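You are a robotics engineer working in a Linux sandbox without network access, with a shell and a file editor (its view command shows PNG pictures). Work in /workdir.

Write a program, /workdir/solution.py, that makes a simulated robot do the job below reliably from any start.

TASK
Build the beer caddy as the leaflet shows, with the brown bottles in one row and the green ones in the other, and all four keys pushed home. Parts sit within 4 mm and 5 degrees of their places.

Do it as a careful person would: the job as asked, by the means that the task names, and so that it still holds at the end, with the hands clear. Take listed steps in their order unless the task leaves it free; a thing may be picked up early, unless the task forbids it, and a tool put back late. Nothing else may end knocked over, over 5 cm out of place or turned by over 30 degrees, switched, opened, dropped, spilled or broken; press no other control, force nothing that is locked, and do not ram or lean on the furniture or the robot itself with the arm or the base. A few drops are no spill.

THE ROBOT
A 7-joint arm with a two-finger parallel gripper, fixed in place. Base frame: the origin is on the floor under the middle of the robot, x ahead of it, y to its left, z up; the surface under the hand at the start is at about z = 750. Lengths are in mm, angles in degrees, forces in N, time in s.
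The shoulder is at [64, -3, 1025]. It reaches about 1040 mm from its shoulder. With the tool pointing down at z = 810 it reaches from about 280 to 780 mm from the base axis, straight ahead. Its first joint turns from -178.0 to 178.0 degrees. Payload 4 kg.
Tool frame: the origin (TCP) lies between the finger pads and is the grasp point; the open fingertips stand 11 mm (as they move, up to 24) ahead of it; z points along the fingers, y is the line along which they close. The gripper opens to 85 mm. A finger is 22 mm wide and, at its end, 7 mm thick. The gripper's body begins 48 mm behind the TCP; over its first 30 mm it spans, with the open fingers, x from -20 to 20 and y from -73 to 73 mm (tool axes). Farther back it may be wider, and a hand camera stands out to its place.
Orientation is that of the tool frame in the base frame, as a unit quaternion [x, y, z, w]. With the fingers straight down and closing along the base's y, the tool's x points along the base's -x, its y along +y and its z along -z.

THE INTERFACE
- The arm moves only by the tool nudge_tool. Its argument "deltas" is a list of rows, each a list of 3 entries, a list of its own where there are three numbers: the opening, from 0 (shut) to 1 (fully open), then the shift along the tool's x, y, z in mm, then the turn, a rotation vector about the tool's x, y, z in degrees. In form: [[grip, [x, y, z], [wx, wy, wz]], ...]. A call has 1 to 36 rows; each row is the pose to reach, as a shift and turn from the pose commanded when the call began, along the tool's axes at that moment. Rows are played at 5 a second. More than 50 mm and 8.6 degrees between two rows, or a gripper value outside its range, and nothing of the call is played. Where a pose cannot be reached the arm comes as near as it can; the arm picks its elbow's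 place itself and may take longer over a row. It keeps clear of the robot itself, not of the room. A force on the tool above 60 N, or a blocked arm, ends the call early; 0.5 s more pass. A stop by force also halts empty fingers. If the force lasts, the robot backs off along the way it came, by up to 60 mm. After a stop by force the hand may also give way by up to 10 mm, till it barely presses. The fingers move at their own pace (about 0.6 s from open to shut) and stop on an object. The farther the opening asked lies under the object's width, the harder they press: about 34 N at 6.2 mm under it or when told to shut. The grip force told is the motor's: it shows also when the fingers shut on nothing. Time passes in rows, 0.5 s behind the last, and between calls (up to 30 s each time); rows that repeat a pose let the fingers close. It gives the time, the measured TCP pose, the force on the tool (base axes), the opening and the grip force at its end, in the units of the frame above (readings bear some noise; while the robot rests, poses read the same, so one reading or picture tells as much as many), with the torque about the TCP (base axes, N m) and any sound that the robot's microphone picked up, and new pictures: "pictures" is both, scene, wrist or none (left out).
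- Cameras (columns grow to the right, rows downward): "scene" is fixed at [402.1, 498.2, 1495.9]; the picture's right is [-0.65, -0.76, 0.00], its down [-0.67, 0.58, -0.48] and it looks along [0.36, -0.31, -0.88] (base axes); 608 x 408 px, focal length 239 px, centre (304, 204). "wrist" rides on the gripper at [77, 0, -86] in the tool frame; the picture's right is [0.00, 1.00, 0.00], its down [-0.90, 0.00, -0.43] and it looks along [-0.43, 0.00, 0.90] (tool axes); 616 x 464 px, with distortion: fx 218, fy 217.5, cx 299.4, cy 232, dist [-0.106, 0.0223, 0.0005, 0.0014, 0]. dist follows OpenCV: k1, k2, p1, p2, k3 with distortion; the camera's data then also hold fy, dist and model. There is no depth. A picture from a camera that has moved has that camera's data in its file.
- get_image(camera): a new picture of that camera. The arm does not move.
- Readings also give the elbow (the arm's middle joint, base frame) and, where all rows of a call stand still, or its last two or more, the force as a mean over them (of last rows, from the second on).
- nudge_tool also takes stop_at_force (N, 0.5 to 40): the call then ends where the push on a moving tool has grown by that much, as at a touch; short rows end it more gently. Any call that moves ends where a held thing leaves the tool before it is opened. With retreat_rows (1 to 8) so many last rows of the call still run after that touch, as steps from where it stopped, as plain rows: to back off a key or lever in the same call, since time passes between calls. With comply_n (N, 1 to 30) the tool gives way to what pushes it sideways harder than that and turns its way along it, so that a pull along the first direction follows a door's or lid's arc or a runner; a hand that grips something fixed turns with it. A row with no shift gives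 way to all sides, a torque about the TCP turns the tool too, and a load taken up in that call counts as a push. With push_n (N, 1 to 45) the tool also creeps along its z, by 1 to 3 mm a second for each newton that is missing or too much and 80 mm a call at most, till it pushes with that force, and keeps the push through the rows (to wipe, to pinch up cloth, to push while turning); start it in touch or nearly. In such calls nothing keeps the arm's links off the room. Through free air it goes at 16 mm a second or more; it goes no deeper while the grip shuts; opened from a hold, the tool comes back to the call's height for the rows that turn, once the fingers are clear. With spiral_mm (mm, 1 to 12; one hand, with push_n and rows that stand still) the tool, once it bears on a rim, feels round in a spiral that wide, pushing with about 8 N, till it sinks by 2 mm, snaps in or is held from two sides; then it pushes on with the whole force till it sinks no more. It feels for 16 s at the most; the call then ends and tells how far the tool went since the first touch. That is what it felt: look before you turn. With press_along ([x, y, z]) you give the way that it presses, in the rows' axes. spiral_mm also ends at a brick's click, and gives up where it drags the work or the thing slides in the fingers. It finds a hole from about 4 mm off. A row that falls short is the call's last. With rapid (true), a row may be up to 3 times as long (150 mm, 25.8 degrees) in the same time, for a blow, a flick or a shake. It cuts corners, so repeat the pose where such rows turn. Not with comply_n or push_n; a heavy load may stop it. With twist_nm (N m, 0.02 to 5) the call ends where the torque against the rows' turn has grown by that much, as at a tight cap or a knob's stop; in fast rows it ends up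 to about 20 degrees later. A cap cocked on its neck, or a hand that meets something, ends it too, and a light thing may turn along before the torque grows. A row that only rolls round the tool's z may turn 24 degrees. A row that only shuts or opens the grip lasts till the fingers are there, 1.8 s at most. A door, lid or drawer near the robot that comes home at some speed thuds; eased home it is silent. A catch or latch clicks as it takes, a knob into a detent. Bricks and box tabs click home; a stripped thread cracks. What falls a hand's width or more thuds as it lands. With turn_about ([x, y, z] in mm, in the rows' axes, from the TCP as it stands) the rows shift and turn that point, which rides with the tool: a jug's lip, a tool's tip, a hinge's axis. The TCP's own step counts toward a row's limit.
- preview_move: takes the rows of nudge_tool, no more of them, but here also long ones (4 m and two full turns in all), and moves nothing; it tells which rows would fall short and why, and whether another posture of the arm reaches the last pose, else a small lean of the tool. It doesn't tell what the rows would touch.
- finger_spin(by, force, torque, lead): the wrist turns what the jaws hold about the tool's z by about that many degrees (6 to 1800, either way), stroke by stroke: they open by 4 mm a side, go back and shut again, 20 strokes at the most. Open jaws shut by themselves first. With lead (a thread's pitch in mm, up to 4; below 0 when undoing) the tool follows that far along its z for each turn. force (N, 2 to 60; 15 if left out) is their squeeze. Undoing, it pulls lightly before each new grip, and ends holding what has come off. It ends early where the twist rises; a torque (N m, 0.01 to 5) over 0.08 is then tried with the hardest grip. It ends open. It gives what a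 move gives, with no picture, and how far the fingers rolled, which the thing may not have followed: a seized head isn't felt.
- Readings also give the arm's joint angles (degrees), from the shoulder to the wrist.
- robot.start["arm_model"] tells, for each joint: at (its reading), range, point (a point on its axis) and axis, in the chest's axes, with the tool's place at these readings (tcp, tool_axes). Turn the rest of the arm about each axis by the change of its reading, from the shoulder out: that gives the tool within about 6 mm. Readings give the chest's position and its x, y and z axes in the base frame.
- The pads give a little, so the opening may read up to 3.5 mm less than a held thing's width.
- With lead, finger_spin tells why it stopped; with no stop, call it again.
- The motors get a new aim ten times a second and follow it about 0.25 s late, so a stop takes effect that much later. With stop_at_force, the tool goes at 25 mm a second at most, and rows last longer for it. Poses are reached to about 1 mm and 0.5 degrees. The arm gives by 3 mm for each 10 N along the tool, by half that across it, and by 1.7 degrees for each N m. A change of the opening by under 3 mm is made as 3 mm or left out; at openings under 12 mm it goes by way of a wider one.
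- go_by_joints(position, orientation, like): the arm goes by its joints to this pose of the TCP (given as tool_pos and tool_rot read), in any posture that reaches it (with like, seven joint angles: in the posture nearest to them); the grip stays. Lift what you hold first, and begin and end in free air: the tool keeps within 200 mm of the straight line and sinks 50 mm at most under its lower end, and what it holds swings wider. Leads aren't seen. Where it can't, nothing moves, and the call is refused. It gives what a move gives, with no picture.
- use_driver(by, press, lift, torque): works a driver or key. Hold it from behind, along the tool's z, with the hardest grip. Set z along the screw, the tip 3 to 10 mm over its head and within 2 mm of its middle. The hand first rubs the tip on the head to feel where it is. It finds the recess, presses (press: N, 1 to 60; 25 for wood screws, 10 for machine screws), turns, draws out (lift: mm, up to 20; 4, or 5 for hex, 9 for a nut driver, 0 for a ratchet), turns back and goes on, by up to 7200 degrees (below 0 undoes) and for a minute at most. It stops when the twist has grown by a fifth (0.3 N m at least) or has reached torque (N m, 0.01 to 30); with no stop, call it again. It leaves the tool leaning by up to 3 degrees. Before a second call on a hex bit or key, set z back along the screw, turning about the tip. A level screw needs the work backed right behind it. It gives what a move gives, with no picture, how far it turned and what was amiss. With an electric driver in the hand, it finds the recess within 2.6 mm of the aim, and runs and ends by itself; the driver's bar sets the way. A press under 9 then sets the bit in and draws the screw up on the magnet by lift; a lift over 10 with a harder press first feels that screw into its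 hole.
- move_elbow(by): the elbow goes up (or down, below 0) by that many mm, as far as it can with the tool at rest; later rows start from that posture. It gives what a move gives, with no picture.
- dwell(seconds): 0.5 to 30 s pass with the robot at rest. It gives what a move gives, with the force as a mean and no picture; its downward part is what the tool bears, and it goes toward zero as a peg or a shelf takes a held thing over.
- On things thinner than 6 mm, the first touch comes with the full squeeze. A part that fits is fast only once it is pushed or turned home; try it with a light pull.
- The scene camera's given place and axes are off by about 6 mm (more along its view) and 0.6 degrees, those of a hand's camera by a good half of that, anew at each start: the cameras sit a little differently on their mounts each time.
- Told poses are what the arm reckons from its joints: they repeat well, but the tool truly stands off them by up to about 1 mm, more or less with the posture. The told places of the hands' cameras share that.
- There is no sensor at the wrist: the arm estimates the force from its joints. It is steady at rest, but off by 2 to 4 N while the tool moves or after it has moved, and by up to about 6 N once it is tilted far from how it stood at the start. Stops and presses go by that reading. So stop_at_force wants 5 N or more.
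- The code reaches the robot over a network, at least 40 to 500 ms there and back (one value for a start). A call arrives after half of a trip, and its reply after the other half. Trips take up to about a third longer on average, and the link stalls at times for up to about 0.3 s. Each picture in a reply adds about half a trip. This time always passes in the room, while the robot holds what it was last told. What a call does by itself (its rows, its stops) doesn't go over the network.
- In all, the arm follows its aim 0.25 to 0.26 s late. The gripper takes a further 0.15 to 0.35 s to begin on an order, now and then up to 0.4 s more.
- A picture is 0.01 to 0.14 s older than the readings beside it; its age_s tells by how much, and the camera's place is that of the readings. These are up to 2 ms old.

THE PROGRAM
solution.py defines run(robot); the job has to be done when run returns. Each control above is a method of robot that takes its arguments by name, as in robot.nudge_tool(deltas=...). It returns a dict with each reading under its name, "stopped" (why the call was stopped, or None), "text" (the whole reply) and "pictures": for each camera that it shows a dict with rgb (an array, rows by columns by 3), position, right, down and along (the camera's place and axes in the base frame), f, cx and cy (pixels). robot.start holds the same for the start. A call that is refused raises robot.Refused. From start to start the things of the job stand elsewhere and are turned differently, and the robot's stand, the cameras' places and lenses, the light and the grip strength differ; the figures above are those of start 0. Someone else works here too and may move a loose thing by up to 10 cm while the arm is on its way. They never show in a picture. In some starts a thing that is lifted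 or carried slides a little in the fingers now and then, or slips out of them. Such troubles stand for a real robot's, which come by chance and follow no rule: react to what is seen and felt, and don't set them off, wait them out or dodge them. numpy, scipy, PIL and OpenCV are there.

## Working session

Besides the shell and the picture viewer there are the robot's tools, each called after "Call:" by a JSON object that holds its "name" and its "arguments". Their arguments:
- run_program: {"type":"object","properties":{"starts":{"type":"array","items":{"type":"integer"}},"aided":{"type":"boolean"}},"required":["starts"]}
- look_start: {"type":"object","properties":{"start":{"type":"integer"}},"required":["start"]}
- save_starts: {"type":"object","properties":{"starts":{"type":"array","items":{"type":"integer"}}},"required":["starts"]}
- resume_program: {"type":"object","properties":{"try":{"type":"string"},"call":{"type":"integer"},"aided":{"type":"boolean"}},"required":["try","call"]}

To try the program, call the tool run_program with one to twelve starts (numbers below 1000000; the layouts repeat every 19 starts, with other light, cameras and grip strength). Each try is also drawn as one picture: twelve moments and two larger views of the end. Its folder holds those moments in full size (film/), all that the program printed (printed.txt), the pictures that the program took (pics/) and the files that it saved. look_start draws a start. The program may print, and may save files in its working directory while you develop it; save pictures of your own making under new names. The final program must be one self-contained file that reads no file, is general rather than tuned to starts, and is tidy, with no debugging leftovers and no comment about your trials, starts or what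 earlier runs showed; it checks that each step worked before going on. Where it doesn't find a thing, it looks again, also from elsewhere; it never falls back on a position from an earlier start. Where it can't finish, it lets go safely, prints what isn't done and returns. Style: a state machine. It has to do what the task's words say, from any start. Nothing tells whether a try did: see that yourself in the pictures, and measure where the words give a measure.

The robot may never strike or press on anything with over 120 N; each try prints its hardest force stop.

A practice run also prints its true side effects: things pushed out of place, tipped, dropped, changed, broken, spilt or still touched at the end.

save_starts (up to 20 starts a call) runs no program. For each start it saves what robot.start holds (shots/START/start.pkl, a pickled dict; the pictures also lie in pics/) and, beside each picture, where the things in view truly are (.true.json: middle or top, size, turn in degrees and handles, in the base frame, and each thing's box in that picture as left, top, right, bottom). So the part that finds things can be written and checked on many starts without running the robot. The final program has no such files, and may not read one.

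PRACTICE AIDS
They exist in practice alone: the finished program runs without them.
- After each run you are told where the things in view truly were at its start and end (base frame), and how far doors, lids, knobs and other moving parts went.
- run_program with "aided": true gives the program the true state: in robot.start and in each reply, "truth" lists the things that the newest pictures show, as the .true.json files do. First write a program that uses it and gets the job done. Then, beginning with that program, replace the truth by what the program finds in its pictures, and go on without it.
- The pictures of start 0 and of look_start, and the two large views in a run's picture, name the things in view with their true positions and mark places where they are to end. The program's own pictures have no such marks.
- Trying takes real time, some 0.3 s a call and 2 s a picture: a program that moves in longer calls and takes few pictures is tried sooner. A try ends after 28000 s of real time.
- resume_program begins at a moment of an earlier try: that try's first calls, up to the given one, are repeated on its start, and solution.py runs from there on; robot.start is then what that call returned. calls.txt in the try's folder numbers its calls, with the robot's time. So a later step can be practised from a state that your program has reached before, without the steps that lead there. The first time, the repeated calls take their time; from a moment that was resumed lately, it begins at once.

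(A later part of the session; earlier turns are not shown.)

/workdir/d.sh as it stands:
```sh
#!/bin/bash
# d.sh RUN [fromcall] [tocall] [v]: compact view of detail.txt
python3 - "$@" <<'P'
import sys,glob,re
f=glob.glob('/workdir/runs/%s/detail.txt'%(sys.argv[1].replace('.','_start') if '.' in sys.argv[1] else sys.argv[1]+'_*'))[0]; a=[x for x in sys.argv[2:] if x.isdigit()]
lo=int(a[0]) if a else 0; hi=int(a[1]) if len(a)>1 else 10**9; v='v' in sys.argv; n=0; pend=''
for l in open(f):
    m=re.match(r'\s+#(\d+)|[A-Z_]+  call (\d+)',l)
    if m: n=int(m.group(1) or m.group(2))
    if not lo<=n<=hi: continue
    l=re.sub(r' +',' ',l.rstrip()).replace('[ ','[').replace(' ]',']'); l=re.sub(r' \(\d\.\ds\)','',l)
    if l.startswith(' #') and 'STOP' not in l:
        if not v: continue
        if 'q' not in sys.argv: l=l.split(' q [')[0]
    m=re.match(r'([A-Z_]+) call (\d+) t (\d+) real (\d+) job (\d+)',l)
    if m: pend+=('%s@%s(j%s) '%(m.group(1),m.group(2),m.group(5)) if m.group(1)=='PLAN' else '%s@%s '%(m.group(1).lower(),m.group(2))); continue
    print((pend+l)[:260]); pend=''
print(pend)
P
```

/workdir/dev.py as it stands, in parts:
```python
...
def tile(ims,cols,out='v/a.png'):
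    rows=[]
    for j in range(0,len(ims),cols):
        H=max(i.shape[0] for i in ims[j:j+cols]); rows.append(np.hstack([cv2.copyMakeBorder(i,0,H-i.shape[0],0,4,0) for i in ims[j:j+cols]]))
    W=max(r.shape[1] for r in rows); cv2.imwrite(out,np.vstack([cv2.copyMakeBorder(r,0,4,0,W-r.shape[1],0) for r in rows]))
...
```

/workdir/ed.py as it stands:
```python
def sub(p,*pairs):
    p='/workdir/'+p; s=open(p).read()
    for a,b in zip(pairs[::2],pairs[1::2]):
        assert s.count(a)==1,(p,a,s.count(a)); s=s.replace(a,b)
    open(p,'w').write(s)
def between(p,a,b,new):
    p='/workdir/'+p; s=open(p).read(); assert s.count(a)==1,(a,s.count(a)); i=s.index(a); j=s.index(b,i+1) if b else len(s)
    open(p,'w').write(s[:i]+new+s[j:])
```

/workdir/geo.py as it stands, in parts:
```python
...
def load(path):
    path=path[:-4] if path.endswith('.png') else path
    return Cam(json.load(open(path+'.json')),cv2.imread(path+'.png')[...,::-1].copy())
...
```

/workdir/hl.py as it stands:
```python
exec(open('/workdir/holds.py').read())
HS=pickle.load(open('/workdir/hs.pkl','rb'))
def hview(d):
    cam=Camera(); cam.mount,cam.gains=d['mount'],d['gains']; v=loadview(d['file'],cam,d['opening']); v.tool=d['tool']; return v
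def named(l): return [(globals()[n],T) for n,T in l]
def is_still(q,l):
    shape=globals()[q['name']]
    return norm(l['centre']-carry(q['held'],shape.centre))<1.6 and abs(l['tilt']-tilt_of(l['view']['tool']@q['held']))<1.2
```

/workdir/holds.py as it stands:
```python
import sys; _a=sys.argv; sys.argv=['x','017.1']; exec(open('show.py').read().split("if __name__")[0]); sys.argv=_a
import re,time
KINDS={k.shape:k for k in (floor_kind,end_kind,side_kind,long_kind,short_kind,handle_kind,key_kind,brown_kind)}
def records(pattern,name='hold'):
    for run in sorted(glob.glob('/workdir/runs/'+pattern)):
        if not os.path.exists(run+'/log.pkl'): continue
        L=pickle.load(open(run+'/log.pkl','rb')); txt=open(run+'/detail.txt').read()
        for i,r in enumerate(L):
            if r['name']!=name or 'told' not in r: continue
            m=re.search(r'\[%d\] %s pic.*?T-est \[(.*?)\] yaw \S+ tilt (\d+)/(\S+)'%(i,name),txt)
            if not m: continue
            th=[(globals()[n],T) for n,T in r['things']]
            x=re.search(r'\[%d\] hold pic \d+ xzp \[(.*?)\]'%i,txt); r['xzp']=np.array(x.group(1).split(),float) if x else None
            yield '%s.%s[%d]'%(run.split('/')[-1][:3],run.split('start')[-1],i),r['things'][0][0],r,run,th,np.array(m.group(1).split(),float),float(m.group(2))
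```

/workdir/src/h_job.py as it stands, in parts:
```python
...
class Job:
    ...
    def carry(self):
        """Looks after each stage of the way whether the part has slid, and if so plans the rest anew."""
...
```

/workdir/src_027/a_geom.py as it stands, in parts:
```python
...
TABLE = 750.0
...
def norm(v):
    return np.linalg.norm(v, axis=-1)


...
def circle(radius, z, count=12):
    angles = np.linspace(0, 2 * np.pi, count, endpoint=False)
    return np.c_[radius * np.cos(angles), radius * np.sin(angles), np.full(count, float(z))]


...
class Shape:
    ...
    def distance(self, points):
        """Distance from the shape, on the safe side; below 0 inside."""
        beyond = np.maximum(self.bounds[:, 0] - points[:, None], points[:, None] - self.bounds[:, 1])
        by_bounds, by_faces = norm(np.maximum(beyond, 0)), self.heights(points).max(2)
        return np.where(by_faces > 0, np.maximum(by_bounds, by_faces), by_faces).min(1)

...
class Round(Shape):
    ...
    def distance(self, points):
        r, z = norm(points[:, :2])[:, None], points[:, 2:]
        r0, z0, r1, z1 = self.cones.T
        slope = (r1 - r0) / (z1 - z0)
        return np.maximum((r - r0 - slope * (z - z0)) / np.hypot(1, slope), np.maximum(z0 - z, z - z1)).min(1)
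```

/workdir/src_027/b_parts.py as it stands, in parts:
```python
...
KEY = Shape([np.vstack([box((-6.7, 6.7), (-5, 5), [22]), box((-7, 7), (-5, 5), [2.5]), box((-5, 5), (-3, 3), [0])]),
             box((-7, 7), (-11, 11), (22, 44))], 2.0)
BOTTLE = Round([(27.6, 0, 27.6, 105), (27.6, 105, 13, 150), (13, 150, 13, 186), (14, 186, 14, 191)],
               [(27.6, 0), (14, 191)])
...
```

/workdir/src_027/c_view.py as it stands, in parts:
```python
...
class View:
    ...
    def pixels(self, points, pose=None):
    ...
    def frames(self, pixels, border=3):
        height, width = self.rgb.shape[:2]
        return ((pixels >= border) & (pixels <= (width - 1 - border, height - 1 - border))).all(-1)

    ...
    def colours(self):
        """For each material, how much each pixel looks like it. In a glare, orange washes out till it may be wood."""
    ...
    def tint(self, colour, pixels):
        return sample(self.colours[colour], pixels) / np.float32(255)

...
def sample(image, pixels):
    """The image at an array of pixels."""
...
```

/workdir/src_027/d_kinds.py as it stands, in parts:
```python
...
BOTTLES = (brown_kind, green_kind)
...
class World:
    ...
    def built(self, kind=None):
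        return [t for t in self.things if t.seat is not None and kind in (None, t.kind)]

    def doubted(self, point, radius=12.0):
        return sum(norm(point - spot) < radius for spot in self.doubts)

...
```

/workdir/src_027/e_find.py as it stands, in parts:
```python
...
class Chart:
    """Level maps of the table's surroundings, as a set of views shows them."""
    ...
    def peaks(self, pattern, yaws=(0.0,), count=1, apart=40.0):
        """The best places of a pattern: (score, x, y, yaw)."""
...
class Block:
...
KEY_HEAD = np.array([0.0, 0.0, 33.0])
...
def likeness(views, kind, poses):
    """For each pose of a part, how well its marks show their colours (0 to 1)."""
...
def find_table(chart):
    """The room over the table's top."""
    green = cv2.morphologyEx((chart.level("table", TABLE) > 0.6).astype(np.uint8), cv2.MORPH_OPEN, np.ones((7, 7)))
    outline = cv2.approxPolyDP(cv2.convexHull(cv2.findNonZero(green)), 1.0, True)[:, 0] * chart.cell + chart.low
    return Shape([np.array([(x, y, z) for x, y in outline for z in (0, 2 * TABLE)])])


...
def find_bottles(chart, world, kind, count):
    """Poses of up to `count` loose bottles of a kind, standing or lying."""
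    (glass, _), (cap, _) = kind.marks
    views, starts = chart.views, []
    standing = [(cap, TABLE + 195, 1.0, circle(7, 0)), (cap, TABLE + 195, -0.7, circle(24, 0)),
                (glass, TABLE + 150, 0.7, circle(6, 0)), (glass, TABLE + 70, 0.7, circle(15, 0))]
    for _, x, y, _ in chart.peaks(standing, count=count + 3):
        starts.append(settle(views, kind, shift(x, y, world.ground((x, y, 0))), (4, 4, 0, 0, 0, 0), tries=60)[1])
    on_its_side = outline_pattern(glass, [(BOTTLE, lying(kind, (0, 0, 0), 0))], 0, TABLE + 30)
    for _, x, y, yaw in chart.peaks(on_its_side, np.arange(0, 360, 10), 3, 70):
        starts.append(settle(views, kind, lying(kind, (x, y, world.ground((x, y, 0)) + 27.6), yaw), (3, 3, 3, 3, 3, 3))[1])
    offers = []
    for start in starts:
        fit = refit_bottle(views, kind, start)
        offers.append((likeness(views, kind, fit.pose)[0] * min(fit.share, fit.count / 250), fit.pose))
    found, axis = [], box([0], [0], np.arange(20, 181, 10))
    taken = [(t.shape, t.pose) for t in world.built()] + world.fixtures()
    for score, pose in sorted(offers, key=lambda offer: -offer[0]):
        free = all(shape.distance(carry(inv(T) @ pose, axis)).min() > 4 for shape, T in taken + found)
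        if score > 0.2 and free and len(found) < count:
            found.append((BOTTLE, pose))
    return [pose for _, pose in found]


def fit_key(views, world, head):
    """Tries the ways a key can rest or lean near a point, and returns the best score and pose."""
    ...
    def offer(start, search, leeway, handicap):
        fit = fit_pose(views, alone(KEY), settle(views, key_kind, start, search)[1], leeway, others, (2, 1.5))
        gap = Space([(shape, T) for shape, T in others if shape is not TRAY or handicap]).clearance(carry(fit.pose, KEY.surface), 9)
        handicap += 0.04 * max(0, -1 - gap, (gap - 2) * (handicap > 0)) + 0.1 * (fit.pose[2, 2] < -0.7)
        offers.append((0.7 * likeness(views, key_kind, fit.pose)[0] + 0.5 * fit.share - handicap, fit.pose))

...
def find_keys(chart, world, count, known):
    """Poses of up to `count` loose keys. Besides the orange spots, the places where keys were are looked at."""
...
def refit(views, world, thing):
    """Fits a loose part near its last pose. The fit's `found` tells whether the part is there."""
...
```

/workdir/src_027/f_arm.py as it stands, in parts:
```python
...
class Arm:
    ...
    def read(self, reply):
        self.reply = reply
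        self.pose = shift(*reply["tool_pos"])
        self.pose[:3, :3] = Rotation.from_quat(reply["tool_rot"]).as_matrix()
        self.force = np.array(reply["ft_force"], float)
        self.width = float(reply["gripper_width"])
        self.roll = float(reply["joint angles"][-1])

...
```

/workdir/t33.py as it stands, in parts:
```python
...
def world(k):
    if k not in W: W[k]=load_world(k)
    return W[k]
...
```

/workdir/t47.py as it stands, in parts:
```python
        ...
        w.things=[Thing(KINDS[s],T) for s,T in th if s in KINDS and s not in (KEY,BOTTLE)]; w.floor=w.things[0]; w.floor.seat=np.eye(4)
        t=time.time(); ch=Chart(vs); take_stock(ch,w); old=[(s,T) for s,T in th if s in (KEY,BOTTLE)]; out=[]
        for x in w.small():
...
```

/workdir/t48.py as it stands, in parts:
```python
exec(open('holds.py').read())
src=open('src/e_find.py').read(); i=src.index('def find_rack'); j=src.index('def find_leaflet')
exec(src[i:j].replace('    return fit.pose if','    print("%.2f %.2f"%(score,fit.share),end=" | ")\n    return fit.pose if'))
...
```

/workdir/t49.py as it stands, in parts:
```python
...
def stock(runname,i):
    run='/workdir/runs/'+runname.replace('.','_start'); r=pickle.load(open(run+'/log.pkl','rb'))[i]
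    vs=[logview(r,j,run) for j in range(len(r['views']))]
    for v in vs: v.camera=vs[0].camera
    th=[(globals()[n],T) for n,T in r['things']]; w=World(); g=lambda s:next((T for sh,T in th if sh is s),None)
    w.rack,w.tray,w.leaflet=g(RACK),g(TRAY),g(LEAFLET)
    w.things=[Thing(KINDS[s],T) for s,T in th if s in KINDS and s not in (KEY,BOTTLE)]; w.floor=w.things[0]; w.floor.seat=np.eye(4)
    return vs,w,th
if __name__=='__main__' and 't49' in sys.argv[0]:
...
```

```bash
cd /workdir && export OMP_NUM_THREADS=1 OPENBLAS_NUM_THREADS=1 && cat ed.py && python3 - <<'E'
exec(open('ed.py').read())
sub('src/e_find.py','''        offers.append((likeness(views, kind, fit.pose)[0] * min(fit.share, fit.count / 250), fit.pose))
''','''        if world.table.distance(carry(fit.pose, [BOTTLE.centre]))[0] < 0:
            offers.append((np.sqrt(likeness(views, kind, fit.pose)[0]) * (min(fit.share, fit.count / 400) - 0.25), fit.pose))
''','if score > 0.2 and free','if score > 0.11 and free')
sub('t49.py',"    return vs,w,th","    w.table=find_table(Chart(vs))\n    return vs,w,th")
sub('t47.py',"t=time.time(); ch=Chart(vs);","t=time.time(); ch=Chart(vs); w.table=find_table(ch);")
E
./d.sh 027.31 380 520 | cut -c1-250 | head -60
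```

```text
def sub(p,*pairs):
    p='/workdir/'+p; s=open(p).read()
    for a,b in zip(pairs[::2],pairs[1::2]):
        assert s.count(a)==1,(p,a,s.count(a)); s=s.replace(a,b)
    open(p,'w').write(s)
def between(p,a,b,new):
    p='/workdir/'+p; s=open(p).read(); assert s.count(a)==1,(a,s.count(a)); i=s.index(a); j=s.index(b,i+1) if b else len(s)
    open(p,'w').write(s[:i]+new+s[j:])
 [101] slide pic 381 still y 0.1 sh 0.68 n 117 T-est [0.6 0.7 -0.2] yaw - tilt 2/1.8
 [102] slide pic 383 still y -0.3 sh 0.64 n 117 T-est [0.8 0.9 -0.] yaw - tilt 0/0.3
approach@383 align@384  [103] slide pic 385 still y -0.1 sh 0.66 n 117 T-est [0.5 0.4 -0.1] yaw - tilt 0/0.2
 [104] hold pic 385 xzp [-0. 0.6 -0.3] cad [-0.3 0.1 0.8 -0. 0.] sh 0.67 n 91 sup 0.76 T-est [-0.1 0.6 0.4] yaw - tilt 0/0.6 | T-est [0.6 0.8 -0.8]
insert@385 seat@390  touch beyond 1.0
release@393 verify@395  [105] seat pic 396 d [-2.1 -1.8 0.4 -1. 0.2 -0.] cad [0.2 -0.2 0.4 -0. 0.] sh 0.77 n 81 err 0.70 T-est [1. 2.7 -1.2] yaw - tilt 0/1.0
 [106] seat pic 400 d [-1. -0.3 -0.4 -0.1 0.2 -0.] cad [0. -0.1 0.3 -0. 0.] sh 0.78 n 243 err 0.29 T-est [0.1 1. -0.4] yaw - tilt 0/0.2
PLAN@400(j10)  plan brown bottle: brown bottle at [632.4 281.1 853.5] tilt 0 g0 -> [-65.6 33. 26.]
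inspect@400 pick@400  [107] refit pic 403 brown bottle d [0.5 0.1] sh 0.65 n 90 T-est [1.1 -0.1 -0.5] yaw - tilt 0/0.0
carry@408  [109] slide pic 410 still y -0.2 sh 0.74 n 117 T-est [-0.8 -0.5 -0.2] yaw - tilt 5/4.9
 [110] slide pic 412 still y 0.0 sh 0.75 n 117 T-est [-0.7 -1.1 -0.4] yaw - tilt 0/0.4
approach@412 align@413  [111] slide pic 414 still y -0.5 sh 0.71 n 117 T-est [-0.1 -0.5 -0.1] yaw - tilt 0/0.3
 [112] hold pic 414 xzp [0.6 -0.1 -0.3] cad [0.1 -0.1 0.7 -0. 0.] sh 0.71 n 97 sup 0.75 T-est [-0.1 -0.7 -0.1] yaw - tilt 0/0.0 | T-est [0.5 0.9 -0.7]
insert@414 seat@419  touch beyond 0.5
release@422 verify@424  [113] seat pic 425 d [0.3 -0.2 0.5 0. 0.2 -0.] cad [-0.1 -0.2 0.6 0. 0.] sh 0.81 n 100 err 0.16 T-est [-0. 0.5 -1.6] yaw - tilt 0/0.2
PLAN@425(j11)  plan brown bottle: brown bottle at [396.6 298.9 853.5] tilt 0 g0 -> [0. 33. 26.]
inspect@425 pick@425  [114] refit pic 427 brown bottle d [-0.1 0.1] sh 0.69 n 96 T-est [0.5 -0. -0.5] yaw - tilt 0/0.0
carry@432  [116] slide pic 434 still y 0.4 sh 0.75 n 117 T-est [-0.6 -1.2 0.7] yaw - tilt 2/1.9
 [117] slide pic 436 still y 0.1 sh 0.72 n 117 T-est [0.2 -0.2 -0.6] yaw - tilt 0/0.2
approach@436 align@437  [118] slide pic 438 still y -0.1 sh 0.73 n 117 T-est [-0.3 -0.7 -0.] yaw - tilt 0/0.2
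 [119] hold pic 438 xzp [0.5 -0. -0.1] cad [0.2 0. 0.1 0.1 0.] sh 0.72 n 98 sup 0.73 T-est [-0. -0.8 0.1] yaw - tilt 0/0.3 | T-est [0.4 1.1 -0.1]
insert@438 seat@443  touch beyond 0.3
release@446 verify@448  [120] seat pic 449 d [0.1 -0.7 0.2 -0.2 -0.1 -0.] cad [0.2 0.1 0.5 -0. 0.] sh 0.84 n 92 err 0.19 T-est [0.1 1.8 -1.1] yaw - tilt 0/0.2
PLAN@449(j12)  plan green bottle: green bottle at [506.2 386.6 853.5] tilt 0 g0 -> [65.6 -33. 26.]
inspect@449 pick@449  [121] refit pic 453 green bottle d [0. 0.5] sh 0.70 n 96 T?
carry@458  [123] slide pic 461 still y -0.6 sh 0.73 n 117 T?
 [124] slide pic 463 still y -0.8 sh 0.75 n 117 T?
approach@463 align@464  [125] slide pic 465 still y -0.8 sh 0.75 n 117 T?
 [126] hold pic 465 xzp [-0.2 -0.2 -0.3] cad [-0.4 -0.4 0.7 0. 0.] sh 0.71 n 96 sup 0.74 T? | T-est [0.5 1.5 -0.7]
insert@465 seat@470  touch beyond 0.7
release@473 verify@475  [127] seat pic 476 d [-0.9 -0.8 0.7 -0.1 0.3 -0.] cad [-0. 0.6 0.1 0. 0.] sh 0.82 n 83 err 0.35 T?
PLAN@476(j13)  plan green bottle: green bottle at [387.1 388.8 853.5] tilt 0 g0 -> [-65.6 -33. 26.]
inspect@476 pick@476  [128] refit pic 479 green bottle d [0.1 0.4] sh 0.80 n 110 T?
carry@484  [130] slide pic 486 still y 0.6 sh 0.70 n 117 T?
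 [131] slide pic 488 still y 0.5 sh 0.65 n 117 T?
approach@488 align@489  [132] slide pic 490 still y 0.3 sh 0.55 n 117 T?
 [133] hold pic 490 xzp [0.3 -0.4 -0.1] cad [0. -0.3 0.8 -0. 0.] sh 0.59 n 80 sup 0.78 T? | T-est [0.5 1.2 -0.8]
insert@490 seat@495  touch beyond 0.4
release@498 verify@500  [134] seat pic 501 d [-0.5 0.1 -0. 0.3 0.4 -0.] cad [0.1 0.1 0.3 -0. 0.] sh 0.84 n 87 err 0.12 T?
PLAN@501(j14)  plan green bottle: green bottle at [628.2 372.8 853.5] tilt 0 g0 -> [0. -33. 26.]
inspect@501 pick@501  [135] refit pic 503 green bottle d [0.1 -0.1] sh 0.74 n 102 T?
carry@508  [137] slide pic 511 still y -0.1 sh 0.62 n 117 T?
 [138] slide pic 513 still y -0.2 sh 0.61 n 117 T?
approach@513 align@514  [139] slide pic 515 still y -0.0 sh 0.61 n 117 T?
 [140] hold pic 515 xzp [0.4 0.2 -0.2] cad [-0.3 -0.1 -0. -0. 0.] sh 0.68 n 92 sup 0.82 T? | T-est [0.7 1.3 0.]
insert@515 seat@520 
```

```bash
cd /workdir && export OMP_NUM_THREADS=1 OPENBLAS_NUM_THREADS=1 && ./d.sh 027.31 585 760 | cut -c1-220 | grep -v "slide pic\|hold pic" | head -70; cat > t50.py <<'E'
exec(open('t49.py').read())
vs,w,th=stock('027.31',int(sys.argv[1])); c=np.array([342,70,760.]); ims=[]
for v in vs:
    px=v.pixels(c[None])[0]
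    if not v.frames(px): continue
    lo=np.clip(px-30,0,(600,450)).astype(int); hi=np.clip(px+30,16,(616,464)).astype(int)
    a=v.rgb[lo[1]:hi[1],lo[0]:hi[0],::-1].astype('u1'); b=np.dstack([v.colours['orange'][lo[1]:hi[1],lo[0]:hi[0]]]*3)
    ims.append(cv2.resize(np.hstack([a,b]),None,fx=3,fy=3))
tile(ims,4)
E
python3 t50.py 166
```

```text
insert@593 seat@596  touch beyond 0.5
release@601 verify@603  [162] seat pic 604 d [0.2 0.1 0.2 0. -0.6 0.] cad [0.4 -0. 0.7 0. -0.1] sh 0.82 n 51 err 0.12 T-est [0.9 1.2 -0.9] yaw -0.3 tilt 0/0.6
PLAN@604(j18)  plan set down the key: key at [416. 114.3 757.] tilt 90 g28 -> [476.9 526.6 757.]
inspect@604  [163] key pic 611 score 0.77 at [415.9 114.8 757.] z [-100. 0. 0.] T-est [0. 1.2 0.7] yaw -37.5 tilt 90/90.0
pick@611  UNEXPECTED wedge key [342.0, 70.0, 757.0] yaw 84.0 tilt 90 off 86
 [164] refit pic 614 key d [-0. 0.2 -0.5] sh 0.05 n 5 T-est [0. -66. 56.] yaw 2.9 tilt 90/90.0
TROUBLE the key is not where it was
recover@614 rise@615 survey@615  [165] key pic 632 score -0.57 at [414.9 105.8 772.] z [0. 0. -100.] T-est [-65.7 47.8 15.] yaw 3.9 tilt 90/180.0
 [166] stock pic 632 []
 [167] seat pic 632 d [-0. 0.1 -0.2 0.3 -0. 0.1] cad [-0.3 0. 0.3 -0. 0.6] sh 0.85 n 843 err 0.11 T-est [-0.7 -0.9 -0.2] yaw -0.4 tilt 0/0.3 (24.3s)
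PLAN@632(j18)  plan None
 plan None
TROUBLE no way to take a key
recover@632 rise@633 survey@633  [168] key pic 649 score 0.55 at [523. -162.6 772.] z [0. 0. 100.] T-est [-2.3 1.3 4.] yaw -6.6 tilt 0/0.0
 [169] key pic 649 score 0.04 at [586.7 209.4 769.] z [0. 100. 0.] T-est [105.6 7. -115.9] yaw -17.6 tilt 0/90.0
 [170] stock pic 649 [] (10.6s)
 [171] seat pic 649 d [0.1 0. -0.3 0.3 -0.1 0.1] cad [-0.3 -0. 0.4 -0. -0.2] sh 0.86 n 915 err 0.10 T-est [-0.5 -0.9 -0.2] yaw -0.4 tilt 0/0.3 (22.0s)
PLAN@649(j18)  plan None
 plan None
TROUBLE no way to take a key
recover@649 rise@650 survey@650  [172] key pic 666 score 0.49 at [341.5 71.1 757.] z [-100. 0. 0.] T-est [0. 0.7 1.1] yaw 0.1 tilt 90/90.0
 [173] key pic 666 score 0.30 at [501.4 -69.1 785.4] z [61. 79. -5.] T-est [-65.8 43.5 59.1] yaw 27.1 tilt 0/93.1
 [174] stock pic 666 ['key 341,71 t90'] (11.0s)
 [175] seat pic 666 d [-0.2 0.2 -0.2 -0.5 0. 0.2] cad [-0.4 -0.1 0.4 -0. -0.6] sh 0.83 n 799 err 0.16 T-est [-0.7 -0.8 -0.3] yaw -0.4 tilt 0/0.5 (26.4s)
PLAN@666(j18)  plan handle key: key at [341.5 71.1 757.] tilt 90 g21 -> [-115.4 0. 232.]
inspect@666  [176] key pic 672 score 0.54 at [341.2 70.7 757.] z [-100. 0. 0.] T-est [0. 0.9 0.6] yaw 0.8 tilt 90/90.0
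 [177] key pic 678 score 0.56 at [341.2 70.8 757.] z [-100. 0. 0.] T-est [0. 0.9 0.7] yaw 0.5 tilt 90/90.0
pick@678  [178] refit pic 680 key d [1.2 1.1 -2.8] sh 0.43 n 36 T-est [0. -0.1 1.9] yaw 3.3 tilt 90/90.0
TROUBLE the key is not where it was
recover@680 rise@681 survey@681  [179] key pic 697 score 0.56 at [341.5 71.1 757.] z [-100. 0. 0.] T-est [0. 0.6 1.1] yaw -0.4 tilt 90/90.0
 [180] key pic 697 score 0.56 at [341.5 71.1 757.] z [-100. 0. 0.] T-est [0. 0.6 1.1] yaw -0.4 tilt 90/90.0
 [181] stock pic 697 ['key 341,71 t90'] (10.4s)
 [182] seat pic 697 d [0. 0.1 -0.3 0.2 -0.1 0.1] cad [-0.3 -0. 0.3 -0. 2.] sh 0.84 n 929 err 0.07 T-est [-0.6 -0.8 -0.2] yaw -0.4 tilt 0/0.2 (26.6s)
PLAN@697(j18)  plan handle key: key at [341.5 71.1 757.] tilt 90 g21 -> [-115.4 0. 232.]
inspect@697  [183] key pic 704 score 0.84 at [341.2 69.5 757.] z [-100. 0. 0.] T-est [-0. 0.7 -0.6] yaw -0.1 tilt 90/90.0
 plan handle key: key at [341.2 69.5 757.] tilt 90 g21 -> [-115.4 0. 232.]
pick@704  [184] refit pic 708 key d [1. 2.1 -2.5] sh 0.49 n 40 T-est [0. 0. 1.6] yaw 2.4 tilt 90/90.0
insert@718 seat@721  touch beyond -0.9
release@724 verify@726  [189] seat pic 727 d [0.3 -0.3 0.2 0.2 0.9 -0.] cad [0.2 -0. 0.4 -0. -0.8] sh 0.52 n 33 err 0.19 T-est [-0.5 -0.6 -0.6] yaw -0.2 tilt 0/0.9
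 [190] seat pic 731 d [-0.3 -0.7 -2.3 0.3 0.1 -0.1] cad [0.3 0.1 0.2 -0.1 -0.6] sh 0.84 n 128 err 0.62 T-est [-0.7 -0.9 2.1] yaw -0.1 tilt 0/0.3 (19.4s)
PLAN@731(j19) finish@731 
```

View /workdir/v/a.png

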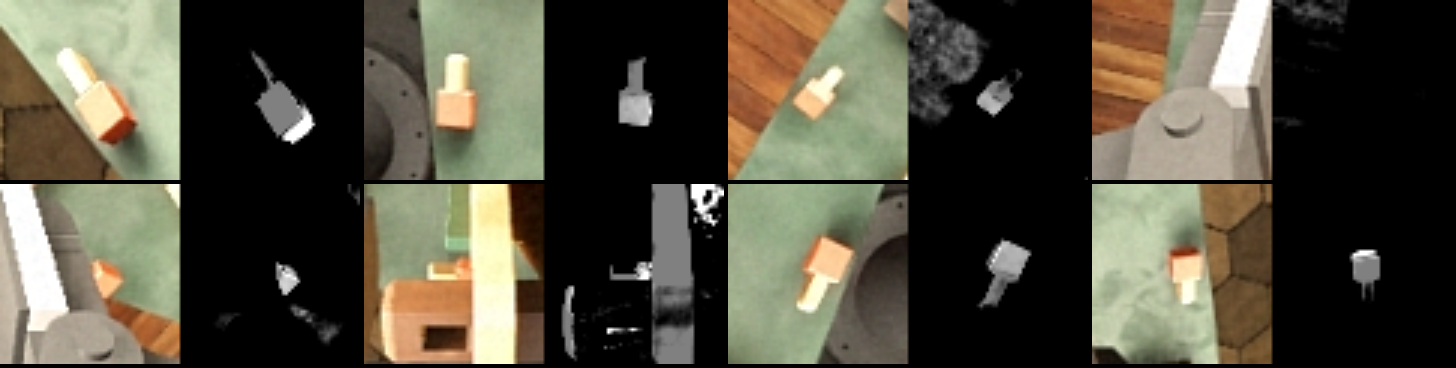

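```bash
cd /workdir && export OMP_NUM_THREADS=1 OPENBLAS_NUM_THREADS=1 && cat > t50.py <<'E'
exec(open('t49.py').read())
vs,w,th=stock('027.31',166); P=pickle.load(open('runs/027_start31/log.pkl','rb'))[183]['things'][0][1]
for v in vs:
    pts=carry(P,[[-7,0,33],[-7,0,11]])
    print(sample(v.rgb,v.pixels(pts)).round().tolist(), v.tint('orange',v.pixels(pts)), v.tint('shank',v.pixels(pts)), sample(v.unmasked,v.pixels(pts)))
print(vs[0].camera.gains)
hiding=[(t.shape,t.pose) for t in w.things if t.kind in BOTTLES]
ch=Chart(vs)
for z in TABLE + np.arange(8, 45, 9):
    print(z,[ '%.2f %d,%d'%p[:3] for p in ch.peaks([("orange", z, 1.0, circle(4, 0, 6)), ("orange", z, -1.0, circle(21, 0, 16))],count=8,apart=18)])
E
python3 t50.py
```

```text
[[255.0, 239.0, 188.0], [254.0, 254.0, 251.0]] [0.5 0. ] [1. 0.] [1. 1.]
[[253.0, 203.0, 152.0], [255.0, 253.0, 215.0]] [0.71 0.49] [1.   0.74] [1. 1.]
[[255.0, 206.0, 149.0], [254.0, 252.0, 223.0]] [0.69 0.28] [1.   0.48] [1. 1.]
[[173.0, 163.0, 147.0], [181.0, 171.0, 155.0]] [0. 0.] [0. 0.] [0. 0.]
[[254.0, 195.0, 135.0], [140.0, 129.0, 114.0]] [0.83 0.  ] [1.   0.02] [0. 0.]
[[247.0, 203.0, 162.0], [218.0, 177.0, 114.0]] [0.49 0.19] [1. 1.] [1. 1.]
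[[254.0, 206.0, 153.0], [254.0, 252.0, 219.0]] [0.69 0.41] [1.   0.62] [1. 1.]
[[255.0, 224.0, 174.0], [255.0, 255.0, 236.0]] [0.5  0.02] [1.   0.21] [1. 1.]
[0.88 1.   1.06]
758.0 ['0.54 343,54', '0.50 532,-156', '0.44 439,234', '0.39 583,222', '0.37 472,180', '0.36 388,189', '0.36 538,-309', '0.34 574,-438']
767.0 ['0.53 442,234', '0.51 580,219', '0.49 343,60', '0.42 532,-159', '0.37 388,186', '0.35 505,69', '0.34 571,-432', '0.34 472,180']
776.0 ['0.44 391,183', '0.43 529,-165', '0.42 442,231', '0.41 580,219', '0.38 409,-747', '0.37 343,60', '0.37 505,69', '0.33 565,-429']
785.0 ['0.46 529,-165', '0.39 520,-423', '0.37 403,-744', '0.36 391,180', '0.34 511,66', '0.33 541,168', '0.32 349,57', '0.31 565,-261']
794.0 ['0.50 526,-165', '0.42 517,66', '0.41 394,180', '0.31 529,-303', '0.29 415,-699', '0.27 589,-114', '0.27 565,-258', '0.27 472,174']
```

```bash
cd /workdir && export OMP_NUM_THREADS=1 OPENBLAS_NUM_THREADS=1 && python3 - <<'E'
exec(open('ed.py').read())
between('src/e_find.py','def find_keys(','def refit(','''def find_keys(chart, world, count, known):
    """Poses of up to `count` loose keys. The orange spots are looked at and, while keys are missing, the faint ones
    and the places where keys were."""
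    offers = [(0.45, carry(pose, KEY_HEAD)) for pose in known]
    for z in TABLE + np.arange(8, 45, 9):
        pattern = [("orange", z, 1.0, circle(4, 0, 6)), ("orange", z, -1.0, circle(21, 0, 16))]
        offers += [(score, np.array([x, y, z])) for score, x, y, _ in chart.peaks(pattern, count=8, apart=18) if score > 0.35]
    found, tried = [], [carry(t.pose, KEY_HEAD) for t in world.built(key_kind)]
    for score, head in sorted(offers, key=lambda offer: -offer[0]):
        wanted = sum(merit > 1 for merit, _ in found) < count + (score > 0.55)
        if wanted and all(norm((head - other) * (1, 1, 0.4)) > 17 for other in tried):
            fit, pose = fit_key(chart.views, world, head)
            if score + fit > 0.7 and all(norm(carry(pose, KEY_HEAD) - other) > 12 for other in tried):
                found.append((score + fit - 0.25 * world.doubted(carry(pose, KEY.centre)), pose))
            tried += [head, carry(pose, KEY_HEAD)]
    return [pose for _, pose in sorted(found, key=lambda offer: -offer[0])[:count]]


''')
E
grep -n "slide pic" runs/02[67]_*/detail.txt | awk '{for(i=1;i<=NF;i++) if($i=="sh") print $(i+1), $0}' | sort -n | head -30 | cut -c1-190; python3 show.py 027.36 168 169 170 s=3 c=3 both pad=40
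```

```text
0.30 runs/027_start36/detail.txt:884:   [174] slide pic 637 still y 0.1 sh 0.30 n 88 T-est [-1.3 -1.   0.3] yaw 0.6 tilt 0/0.1 (0.5s)
0.30 runs/027_start36/detail.txt:940:   [184] slide pic 687 still y 0.2 sh 0.30 n 88 T-est [-0.7 -0.5 -0. ] yaw -0.3 tilt 1/0.0 (0.4s)
0.32 runs/027_start36/detail.txt:868:   [170] slide pic 629 still y 0.2 sh 0.32 n 88 T-est [-1.5 -0.1 -0.5] yaw 0.6 tilt 0/0.1 (0.5s)
0.33 runs/027_start36/detail.txt:951:   [187] slide pic 693 still y 0.1 sh 0.33 n 88 T-est [-0.5 -0.3 -0.2] yaw -0.3 tilt 1/0.0 (0.4s)
0.34 runs/027_start36/detail.txt:879:   [173] slide pic 635 still y 0.1 sh 0.34 n 88 T-est [-1.2 -0.5  0. ] yaw 0.6 tilt 0/0.1 (0.3s)
0.36 runs/026_start22/detail.txt:793:   [163] slide pic 579 still sh 0.36 n 70 T-est [-5.2 -0.4  2.5] yaw -0.2 tilt 12/0.2 (0.7s)
0.36 runs/027_start36/detail.txt:947:   [186] slide pic 691 still y 0.0 sh 0.36 n 88 T-est [-1.  -0.2  0.3] yaw -0.5 tilt 1/0.1 (0.4s)
0.37 runs/027_start36/detail.txt:864:   [169] slide pic 627 still y -0.1 sh 0.37 n 88 T-est [-0.7 -0.7  0. ] yaw 0.6 tilt 1/0.1 (0.4s)
0.38 runs/026_start35/detail.txt:318:   [65] slide pic 241 still sh 0.38 n 38 T-est [ 1.   0.2 -0.2] yaw -0.2 tilt 0/0.2 (0.6s)
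0.39 runs/027_start36/detail.txt:873:   [171] slide pic 631 still y 0.1 sh 0.39 n 88 T-est [-0.8 -0.8  0.2] yaw 0.6 tilt 0/0.1 (0.5s)
0.39 runs/027_start36/detail.txt:875:   [172] slide pic 633 still y 0.2 sh 0.39 n 88 T-est [-1.6 -0.7  0.2] yaw 0.6 tilt 0/0.1 (0.5s)
0.40 runs/026_start35/detail.txt:314:   [64] slide pic 239 still sh 0.40 n 38 T-est [0.8 0.2 0.3] yaw -0.2 tilt 0/0.2 (0.5s)
0.41 runs/027_start36/detail.txt:956:   [188] slide pic 695 still y 0.3 sh 0.41 n 88 T-est [-0.6 -1.4  0.1] yaw -0.3 tilt 1/0.1 (0.5s)
0.43 runs/026_start21/detail.txt:573:   [113] slide pic 426 still sh 0.43 n 66 T-est [ 2.  -0.1 -2. ] yaw - tilt 88/89.9 (1.2s)
0.43 runs/026_start22/detail.txt:772:   [156] slide pic 571 still sh 0.43 n 70 T-est [-4.1 -0.   4.1] yaw -0.3 tilt 12/0.2 (0.6s)
0.43 runs/026_start22/detail.txt:777:   [157] slide pic 573 still sh 0.43 n 70 T-est [-4.1 -0.2  3.6] yaw -0.4 tilt 12/0.2 (0.7s)
0.44 runs/026_start21/detail.txt:577:   [114] slide pic 428 still sh 0.44 n 66 T-est [ 2.2 -0.1 -2.2] yaw - tilt 88/89.9 (1.4s)
0.44 runs/026_start35/detail.txt:312:   [63] slide pic 237 still sh 0.44 n 38 T-est [ 0.7  0.2 -0. ] yaw -0.4 tilt 6/5.9 (0.4s)
0.45 runs/027_start36/detail.txt:945:   [185] slide pic 689 still y 0.1 sh 0.45 n 88 T-est [-0.7 -0.9  0.3] yaw -0.3 tilt 1/0.0 (0.4s)
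0.46 runs/026_start19/detail.txt:1196:   [239] slide pic 841 still sh 0.46 n 88 T? (1.5s)
0.46 runs/026_start19/detail.txt:333:   [69] slide pic 255 still sh 0.46 n 35 T-est [  1.6   1.1 -20.5] yaw -0.4 tilt 3/0.1 (0.5s)
0.46 runs/026_start22/detail.txt:1231:   [271] slide pic 938 still sh 0.46 n 71 T-est [ 3.1  0.2 -1. ] yaw -0.2 tilt 23/0.1 (0.6s)
0.46 runs/026_start22/detail.txt:1300:   [290] slide pic 988 still sh 0.46 n 71 T-est [-0.7  0.4  1.1] yaw -0.4 tilt 16/3.4 (0.6s)
0.46 runs/026_start22/detail.txt:781:   [159] slide pic 575 still sh 0.46 n 70 T-est [-4.8 -0.1  3.6] yaw -0.5 tilt 12/0.2 (0.6s)
0.46 runs/026_start30/detail.txt:658:   [142] slide pic 490 still sh 0.46 n 85 T? (1.5s)
0.47 runs/026_start22/detail.txt:1217:   [264] slide pic 930 still sh 0.47 n 71 T-est [-1.5 -0.6  0.9] yaw 0.5 tilt 8/0.2 (0.6s)
0.48 runs/026_start22/detail.txt:1095:   [234] slide pic 830 still sh 0.48 n 71 T-est [ 1.2 -0.2 -0.3] yaw -0.3 tilt 2/0.2 (0.6s)
0.48 runs/026_start35/detail.txt:244:   [51] slide pic 189 still sh 0.48 n 31 T-est [-0.5 -0.2 -0.4] yaw -0.5 tilt 0/0.3 (0.5s)
0.48 runs/026_start35/detail.txt:248:   [52] slide pic 191 still sh 0.48 n 31 T-est [-1.  -0.2 -0.1] yaw -0.3 tilt 0/0.4 (0.5s)
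0.48 runs/027_start40/detail.txt:754:   [142] slide pic 563 still y 0.7 sh 0.48 n 100 T-est [ 1.4 -0.6  6.4] yaw - tilt 1/0.4 (1.3s)
```

View /workdir/v/a.png

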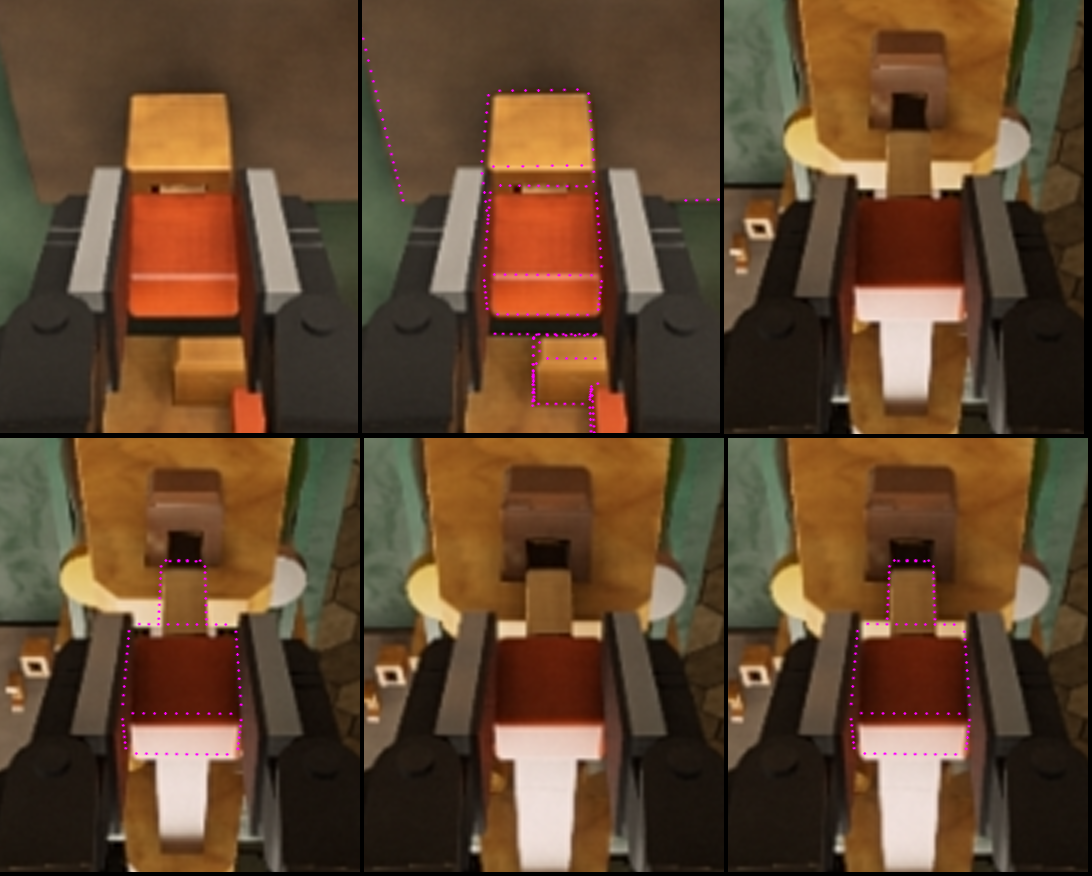

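```bash
cd /workdir && export OMP_NUM_THREADS=1 OPENBLAS_NUM_THREADS=1 && cat t41.py; sed -n 835,900p runs/027_start36/detail.txt | cut -c1-200
```

```text
# replays hold sequences with the new estimator: t41.py file.py [KINDS] [par=val] [v]
exec(open('/workdir/hl.py').read())
import multiprocessing as mp
np.set_printoptions(precision=1,suppress=True)
cv2.setNumThreads(1)
for a in sys.argv[1:]:
    if a.endswith('.py'): exec(open(a).read())
    elif '=' in a: PAR[a.split('=')[0]]=eval(a.split('=')[1])
names=[a for a in sys.argv[1:] if a.isupper() and '=' not in a] or ['KEY','SIDE','SHORT','LONG','END','HANDLE','BOTTLE']
def usable(q):
    shape=globals()[q['name']]; out=[]
    for l in q['later'][:3]:
        if norm(l['centre']-carry(q['held'],shape.centre))>30 or abs(l['tilt']-tilt_of(l['view']['tool']@q['held']))>40: break
        out.append(l)
    return out
def start(q):
    shape=globals()[q['name']]; v=hview(q['view'])
    return Sighting(v,KINDS[shape],q['held'],q['width'],named(q['others']))
def one(q):
    shape=globals()[q['name']]; out=[]
    if not usable(q): return out
    s=start(q)
    for l in usable(q):
        w=hview(l['view']); ch,slid,s.share=s.follow(w); c=s.pose(s.values) if s.values[::2].any() else None; held=q['held'] if c is None else c@q['held']
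        e=w.tool[:3,:3]@(l['centre']-carry(held,shape.centre)); e0=w.tool[:3,:3]@(l['centre']-carry(q['held'],shape.centre))
        flat_=lambda e:(norm(e[:2]-w.tool[:2,1]*(e@w.tool[:3,1])),e[2])
        out.append((*flat_(e),l['tilt']-tilt_of(w.tool@held),*flat_(e0),l['tilt']-tilt_of(w.tool@q['held']),c is not None,s.share,0,unscrew(s.play),None if c is None else s.values[[0,2,4]],s.values[1::2],0))
    return out
if __name__=='__main__' and 'lib' not in globals():
  qs=[q for q in HS if q['name'] in names]
  t=time.time()
  with mp.Pool(2) as p: R=p.map(one,qs,4)
  pickle.dump([(q['tag'],q['name'],r) for q,r in zip(qs,R)],open('t41.pkl','wb'))
  bad=lambda a,b,c:a>2.6 or abs(b)>4 or abs(c)>2.8
  for n in names:
    rs=[(q,r) for q,r in zip(qs,R) if q['name']==n and r]
    B=[(q,r) for q,r in rs if bad(*r[-1][:3])]
    print(n,len(rs),'bad',len(B),'bad if ignored',sum(bad(*r[-1][3:6]) for q,r in rs),'flagged',sum(any(x[6] for x in r) for q,r in rs),'rms',np.sqrt(np.mean(np.array([r[-1][:3] for q,r in rs])**2,0)).round(2).tolist(),'low share',sum(r[-1][7]<.35 for q,r in rs))
    if 'v' in sys.argv:
      for q,r in B: print('   ',q['tag'],np.array(r[-1][:3]),'true',np.array(r[-1][3:6]),[int(x[6]) for x in r],'sh %.2f gain %.1f'%r[-1][7:9],r[-1][10])
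  print('%.0f s'%(time.time()-t))
   #604 rows 4 sf 16.0 p [ 444.    31.  1030.7] F [-2.  -1.2  4.3] w 22.0 q [ 0 12 -6 96  2 72 84]
   touch beyond 0.3
   #605 rows 2 sf None p [ 444.    31.  1030.7] F [-1.8 -1.2  1.7] w 22.0 q [ 0 12 -6 96  2 72 84]
   #606 rows 5 sf 8 p [ 443.5   24.5 1030.7] F [-0.8  0.   0.1] w 22.0 q [-1 12 -6 96  2 72 85]
   #607 rows 3 sf None p [ 443.3   28.8 1030.9] F [-1.7 -1.7 -0.1] w 22.0 q [-1 12 -6 96  2 72 84]
RELEASE  call 607 t 1428 real 2769 job 17
   #608 rows 1 sf None p [ 443.2   28.8 1030.9] F [-1.8 -1.6  0. ] w 34.1 q [-1 12 -6 96  2 72 84]
   #609 rows 8 sf 15 p [ 443.    28.8 1081.3] F [-1.1  0.3 -0.6] w 34.1 q [-1 10 -6 89  1 81 85]
VERIFY  call 609 t 1433 real 2774 job 17
   [165] seat pic 610 d [-0.1 -0.4  1.1  0.3  0.5 -0. ] cad [ 0.1 -0.1 -0.1  0.  -0.8] sh 0.81 n 52 err 0.30 T-est [-1.5 -0.2 -1. ] yaw -0.2 tilt 0/0.6 (5.1s)
PLAN  call 610 t 1433 real 2780 job 18
   plan handle key: key at [416.3 125.6 782. ] tilt 0 g4 -> [115.4   0.  232. ] (0.3s)
INSPECT  call 610 t 1433 real 2780 job 18
   #611 rows 13 sf None p [ 398.8  135.7 1002.5] F [-2.4 -0.8  0.9] w 33.5 q [ 20   6 -24 116  32  56  89]
   #612 rows 5 sf 20 p [399.1 135.2 892.4] F [-2.3  0.3  0.9] w 34.1 q [ 26  18 -20 128  51  40  65]
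   #614 rows 17 sf None p [437.2 134.8 910.4] F [-1.7 -0.4  1.3] w 33.5 q [ 28  19   0 112  15  46  17]
   #615 rows 7 sf 20 p [433.8 136.  892. ] F [-2.  -1.3  0.2] w 34.1 q [24 39  3 85  1 80  8]
   [166] key pic 616 score 0.94 at [416.5 125.4 782. ] z [  0.   0. 100.] T-est [-1.4 -0.5  0. ] yaw 3.3 tilt 0/0.0 (1.3s)
PICK  call 616 t 1454 real 2803 job 18
   #617 rows 3 sf None p [429.7 139.9 884.4] F [ 0.3 -0.6  0.8] w 34.1 q [26 37  1 90  7 74 16]
   #618 rows 8 sf 20 p [417.4 150.4 859.3] F [-1.1 -1.7  0.2] w 33.5 q [ 26  31  -9 106  20  54  40]
   [167] refit pic 619 key d [0.4 0.5 2.3] sh 0.84 n 52 T-est [-1.9 -0.1  0. ] yaw 1.0 tilt 0/0.0 (0.0s)
   #620 rows 2 sf None p [416.9 151.6 860. ] F [-0.5 -1.2  0.5] w 34.1 q [ 26  30  -9 107  21  54  41]
   #621 rows 8 sf 10 p [417.1 138.2 810.5] F [-0.8  0.5  1.9] w 33.5 q [ 26  35  -7 111  24  45  39]
   #622 rows 1 sf None p [417.  138.2 810.5] F [-1.1  0.3  1.9] w 22.0 q [ 26  35  -7 111  24  45  39]
   #624 rows 7 sf 25 p [417.5 138.4 855.9] F [-1.  -0.2 -0.9] w 22.0 q [ 25  30  -9 108  22  52  42]
CARRY  call 624 t 1468 real 2820 job 18
   #625 rows 19 sf None p [ 435.1  -16.8 1114.6] F [-1.3 -0.7 -1.7] w 22.0 q [ 3 15  5 77  2 97 17]
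   #626 rows 18 sf None p [ 445.1 -241.9 1087.5] F [-0.3 -1.1 -1.6] w 22.0 q [-22  28  32  67 -24 100 -39]
   [169] slide pic 627 still y -0.1 sh 0.37 n 88 T-est [-0.7 -0.7  0. ] yaw 0.6 tilt 1/0.1 (0.4s)
APPROACH  call 627 t 1476 real 2834 job 18
   #628 rows 6 sf 15 p [ 444.8 -223.7 1063. ] F [-2.1 -1.2 -1.2] w 22.0 q [-19  26  32  74 -23  95 -40]
ALIGN  call 628 t 1479 real 2838 job 18
   [170] slide pic 629 still y 0.2 sh 0.32 n 88 T-est [-1.5 -0.1 -0.5] yaw 0.6 tilt 0/0.1 (0.5s)
TROUBLE the key has moved in the fingers
RECOVER  call 629 t 1479 real 2840 job 18
   #630 rows 9 sf 30 p [ 445.1 -243.  1087.3] F [-2.4  0.3 -2.3] w 22.0 q [-22  28  32  67 -24 100 -39]
CARRY  call 630 t 1483 real 2844 job 18
   [171] slide pic 631 still y 0.1 sh 0.39 n 88 T-est [-0.8 -0.8  0.2] yaw 0.6 tilt 0/0.1 (0.5s)
   #632 rows 3 sf None p [ 445.1 -242.8 1087.3] F [-2.4  0.3 -2.2] w 22.0 q [-22  28  32  67 -24 100 -39]
   [172] slide pic 633 still y 0.2 sh 0.39 n 88 T-est [-1.6 -0.7  0.2] yaw 0.6 tilt 0/0.1 (0.5s)
APPROACH  call 633 t 1485 real 2852 job 18
   #634 rows 6 sf 15 p [ 444.7 -223.4 1062.5] F [-1.4 -1.3 -0.7] w 22.0 q [-19  26  32  74 -23  95 -40]
ALIGN  call 634 t 1488 real 2855 job 18
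   [173] slide pic 635 still y 0.1 sh 0.34 n 88 T-est [-1.2 -0.5  0. ] yaw 0.6 tilt 0/0.1 (0.3s)
TROUBLE the key has moved in the fingers
RECOVER  call 635 t 1488 real 2857 job 18
   #636 rows 9 sf 30 p [ 444.5 -242.5 1087.2] F [-1.9  0.  -2.5] w 22.0 q [-22  28  32  67 -24 100 -39]
CARRY  call 636 t 1491 real 2860 job 18
   [174] slide pic 637 still y 0.1 sh 0.30 n 88 T-est [-1.3 -1.   0.3] yaw 0.6 tilt 0/0.1 (0.5s)
   #638 rows 16 sf None p [ 430.4  -36.2 1109.1] F [-0.2 -1.6 -1.2] w 22.0 q [  1  19   7  74   1 102  13]
   #639 rows 15 sf None p [ 417.2  137.9 1024.1] F [-1.5 -0.4  0.2] w 22.0 q [ 21  18 -13  92  16  80  52]
   #640 rows 6 sf 20 p [417.9 138.4 870.3] F [-1.9 -0.3  1.6] w 22.0 q [ 23  29 -11 107  22  55  42]
   [175] slide pic 641 still y 0.1 sh 0.69 n 88 T-est [-2.2 -0.7 -0.8] yaw 0.1 tilt 1/0.2 (0.3s)
APPROACH  call 641 t 1506 real 2884 job 18
   #642 rows 6 sf 15 p [417.9 138.5 844.3] F [-1.9 -1.6  1. ] w 22.0 q [ 24  32 -10 109  23  51  40]
ALIGN  call 642 t 1509 real 2887 job 18
   [176] slide pic 643 still y 0.0 sh 0.69 n 88 T-est [-1.3 -0.8 -0.8] yaw 0.1 tilt 1/0.2 (0.5s)
   [177] hold pic 643 xzp [-0.4 -0.1 -0.1] cad [ 1.6 -0.3  0.  -0.3  0. ] sh 0.45 n 40 sup 0.76 T-est [-0.9 -0.8 -0.9] yaw 0.1 tilt 1/0.1 | T-est [ 0.6  0.6 -0. ] (0.7s)
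INSERT  call 643 t 1509 real 2890 job 18
   #644 rows 3 sf 14 p [417.8 138.3 838.4] F [-1.8 -1.3  0.3] w 22.0 q [ 24  32 -10 109  24  50  40]
   #645 rows 2 sf 14 p [417.6 138.4 835.4] F [-1.6 -0.8  0.5] w 22.0 q [ 24  33 -10 109  24  49  40]
   #646 rows 10 sf 14 p [417.1 138.6 826.8] F [-2.6  0.3  0.6] w 22.0 q [ 24  34 -10 110  24  48  39]
   #647 rows 2 sf 14 p [416.9 138.5 827.8] F [-2.6  0.1  0.2] w 22.0 q [ 24  34 -10 110  24  48  39]
   #648 rows 10 sf 14 p [417.  138.7 818.9] F [-2.8  0.1  1.2] w 22.0 q [ 24  35  -9 110  25  47  38]
SEAT  call 648 t 1519 real 2908 job 18
```

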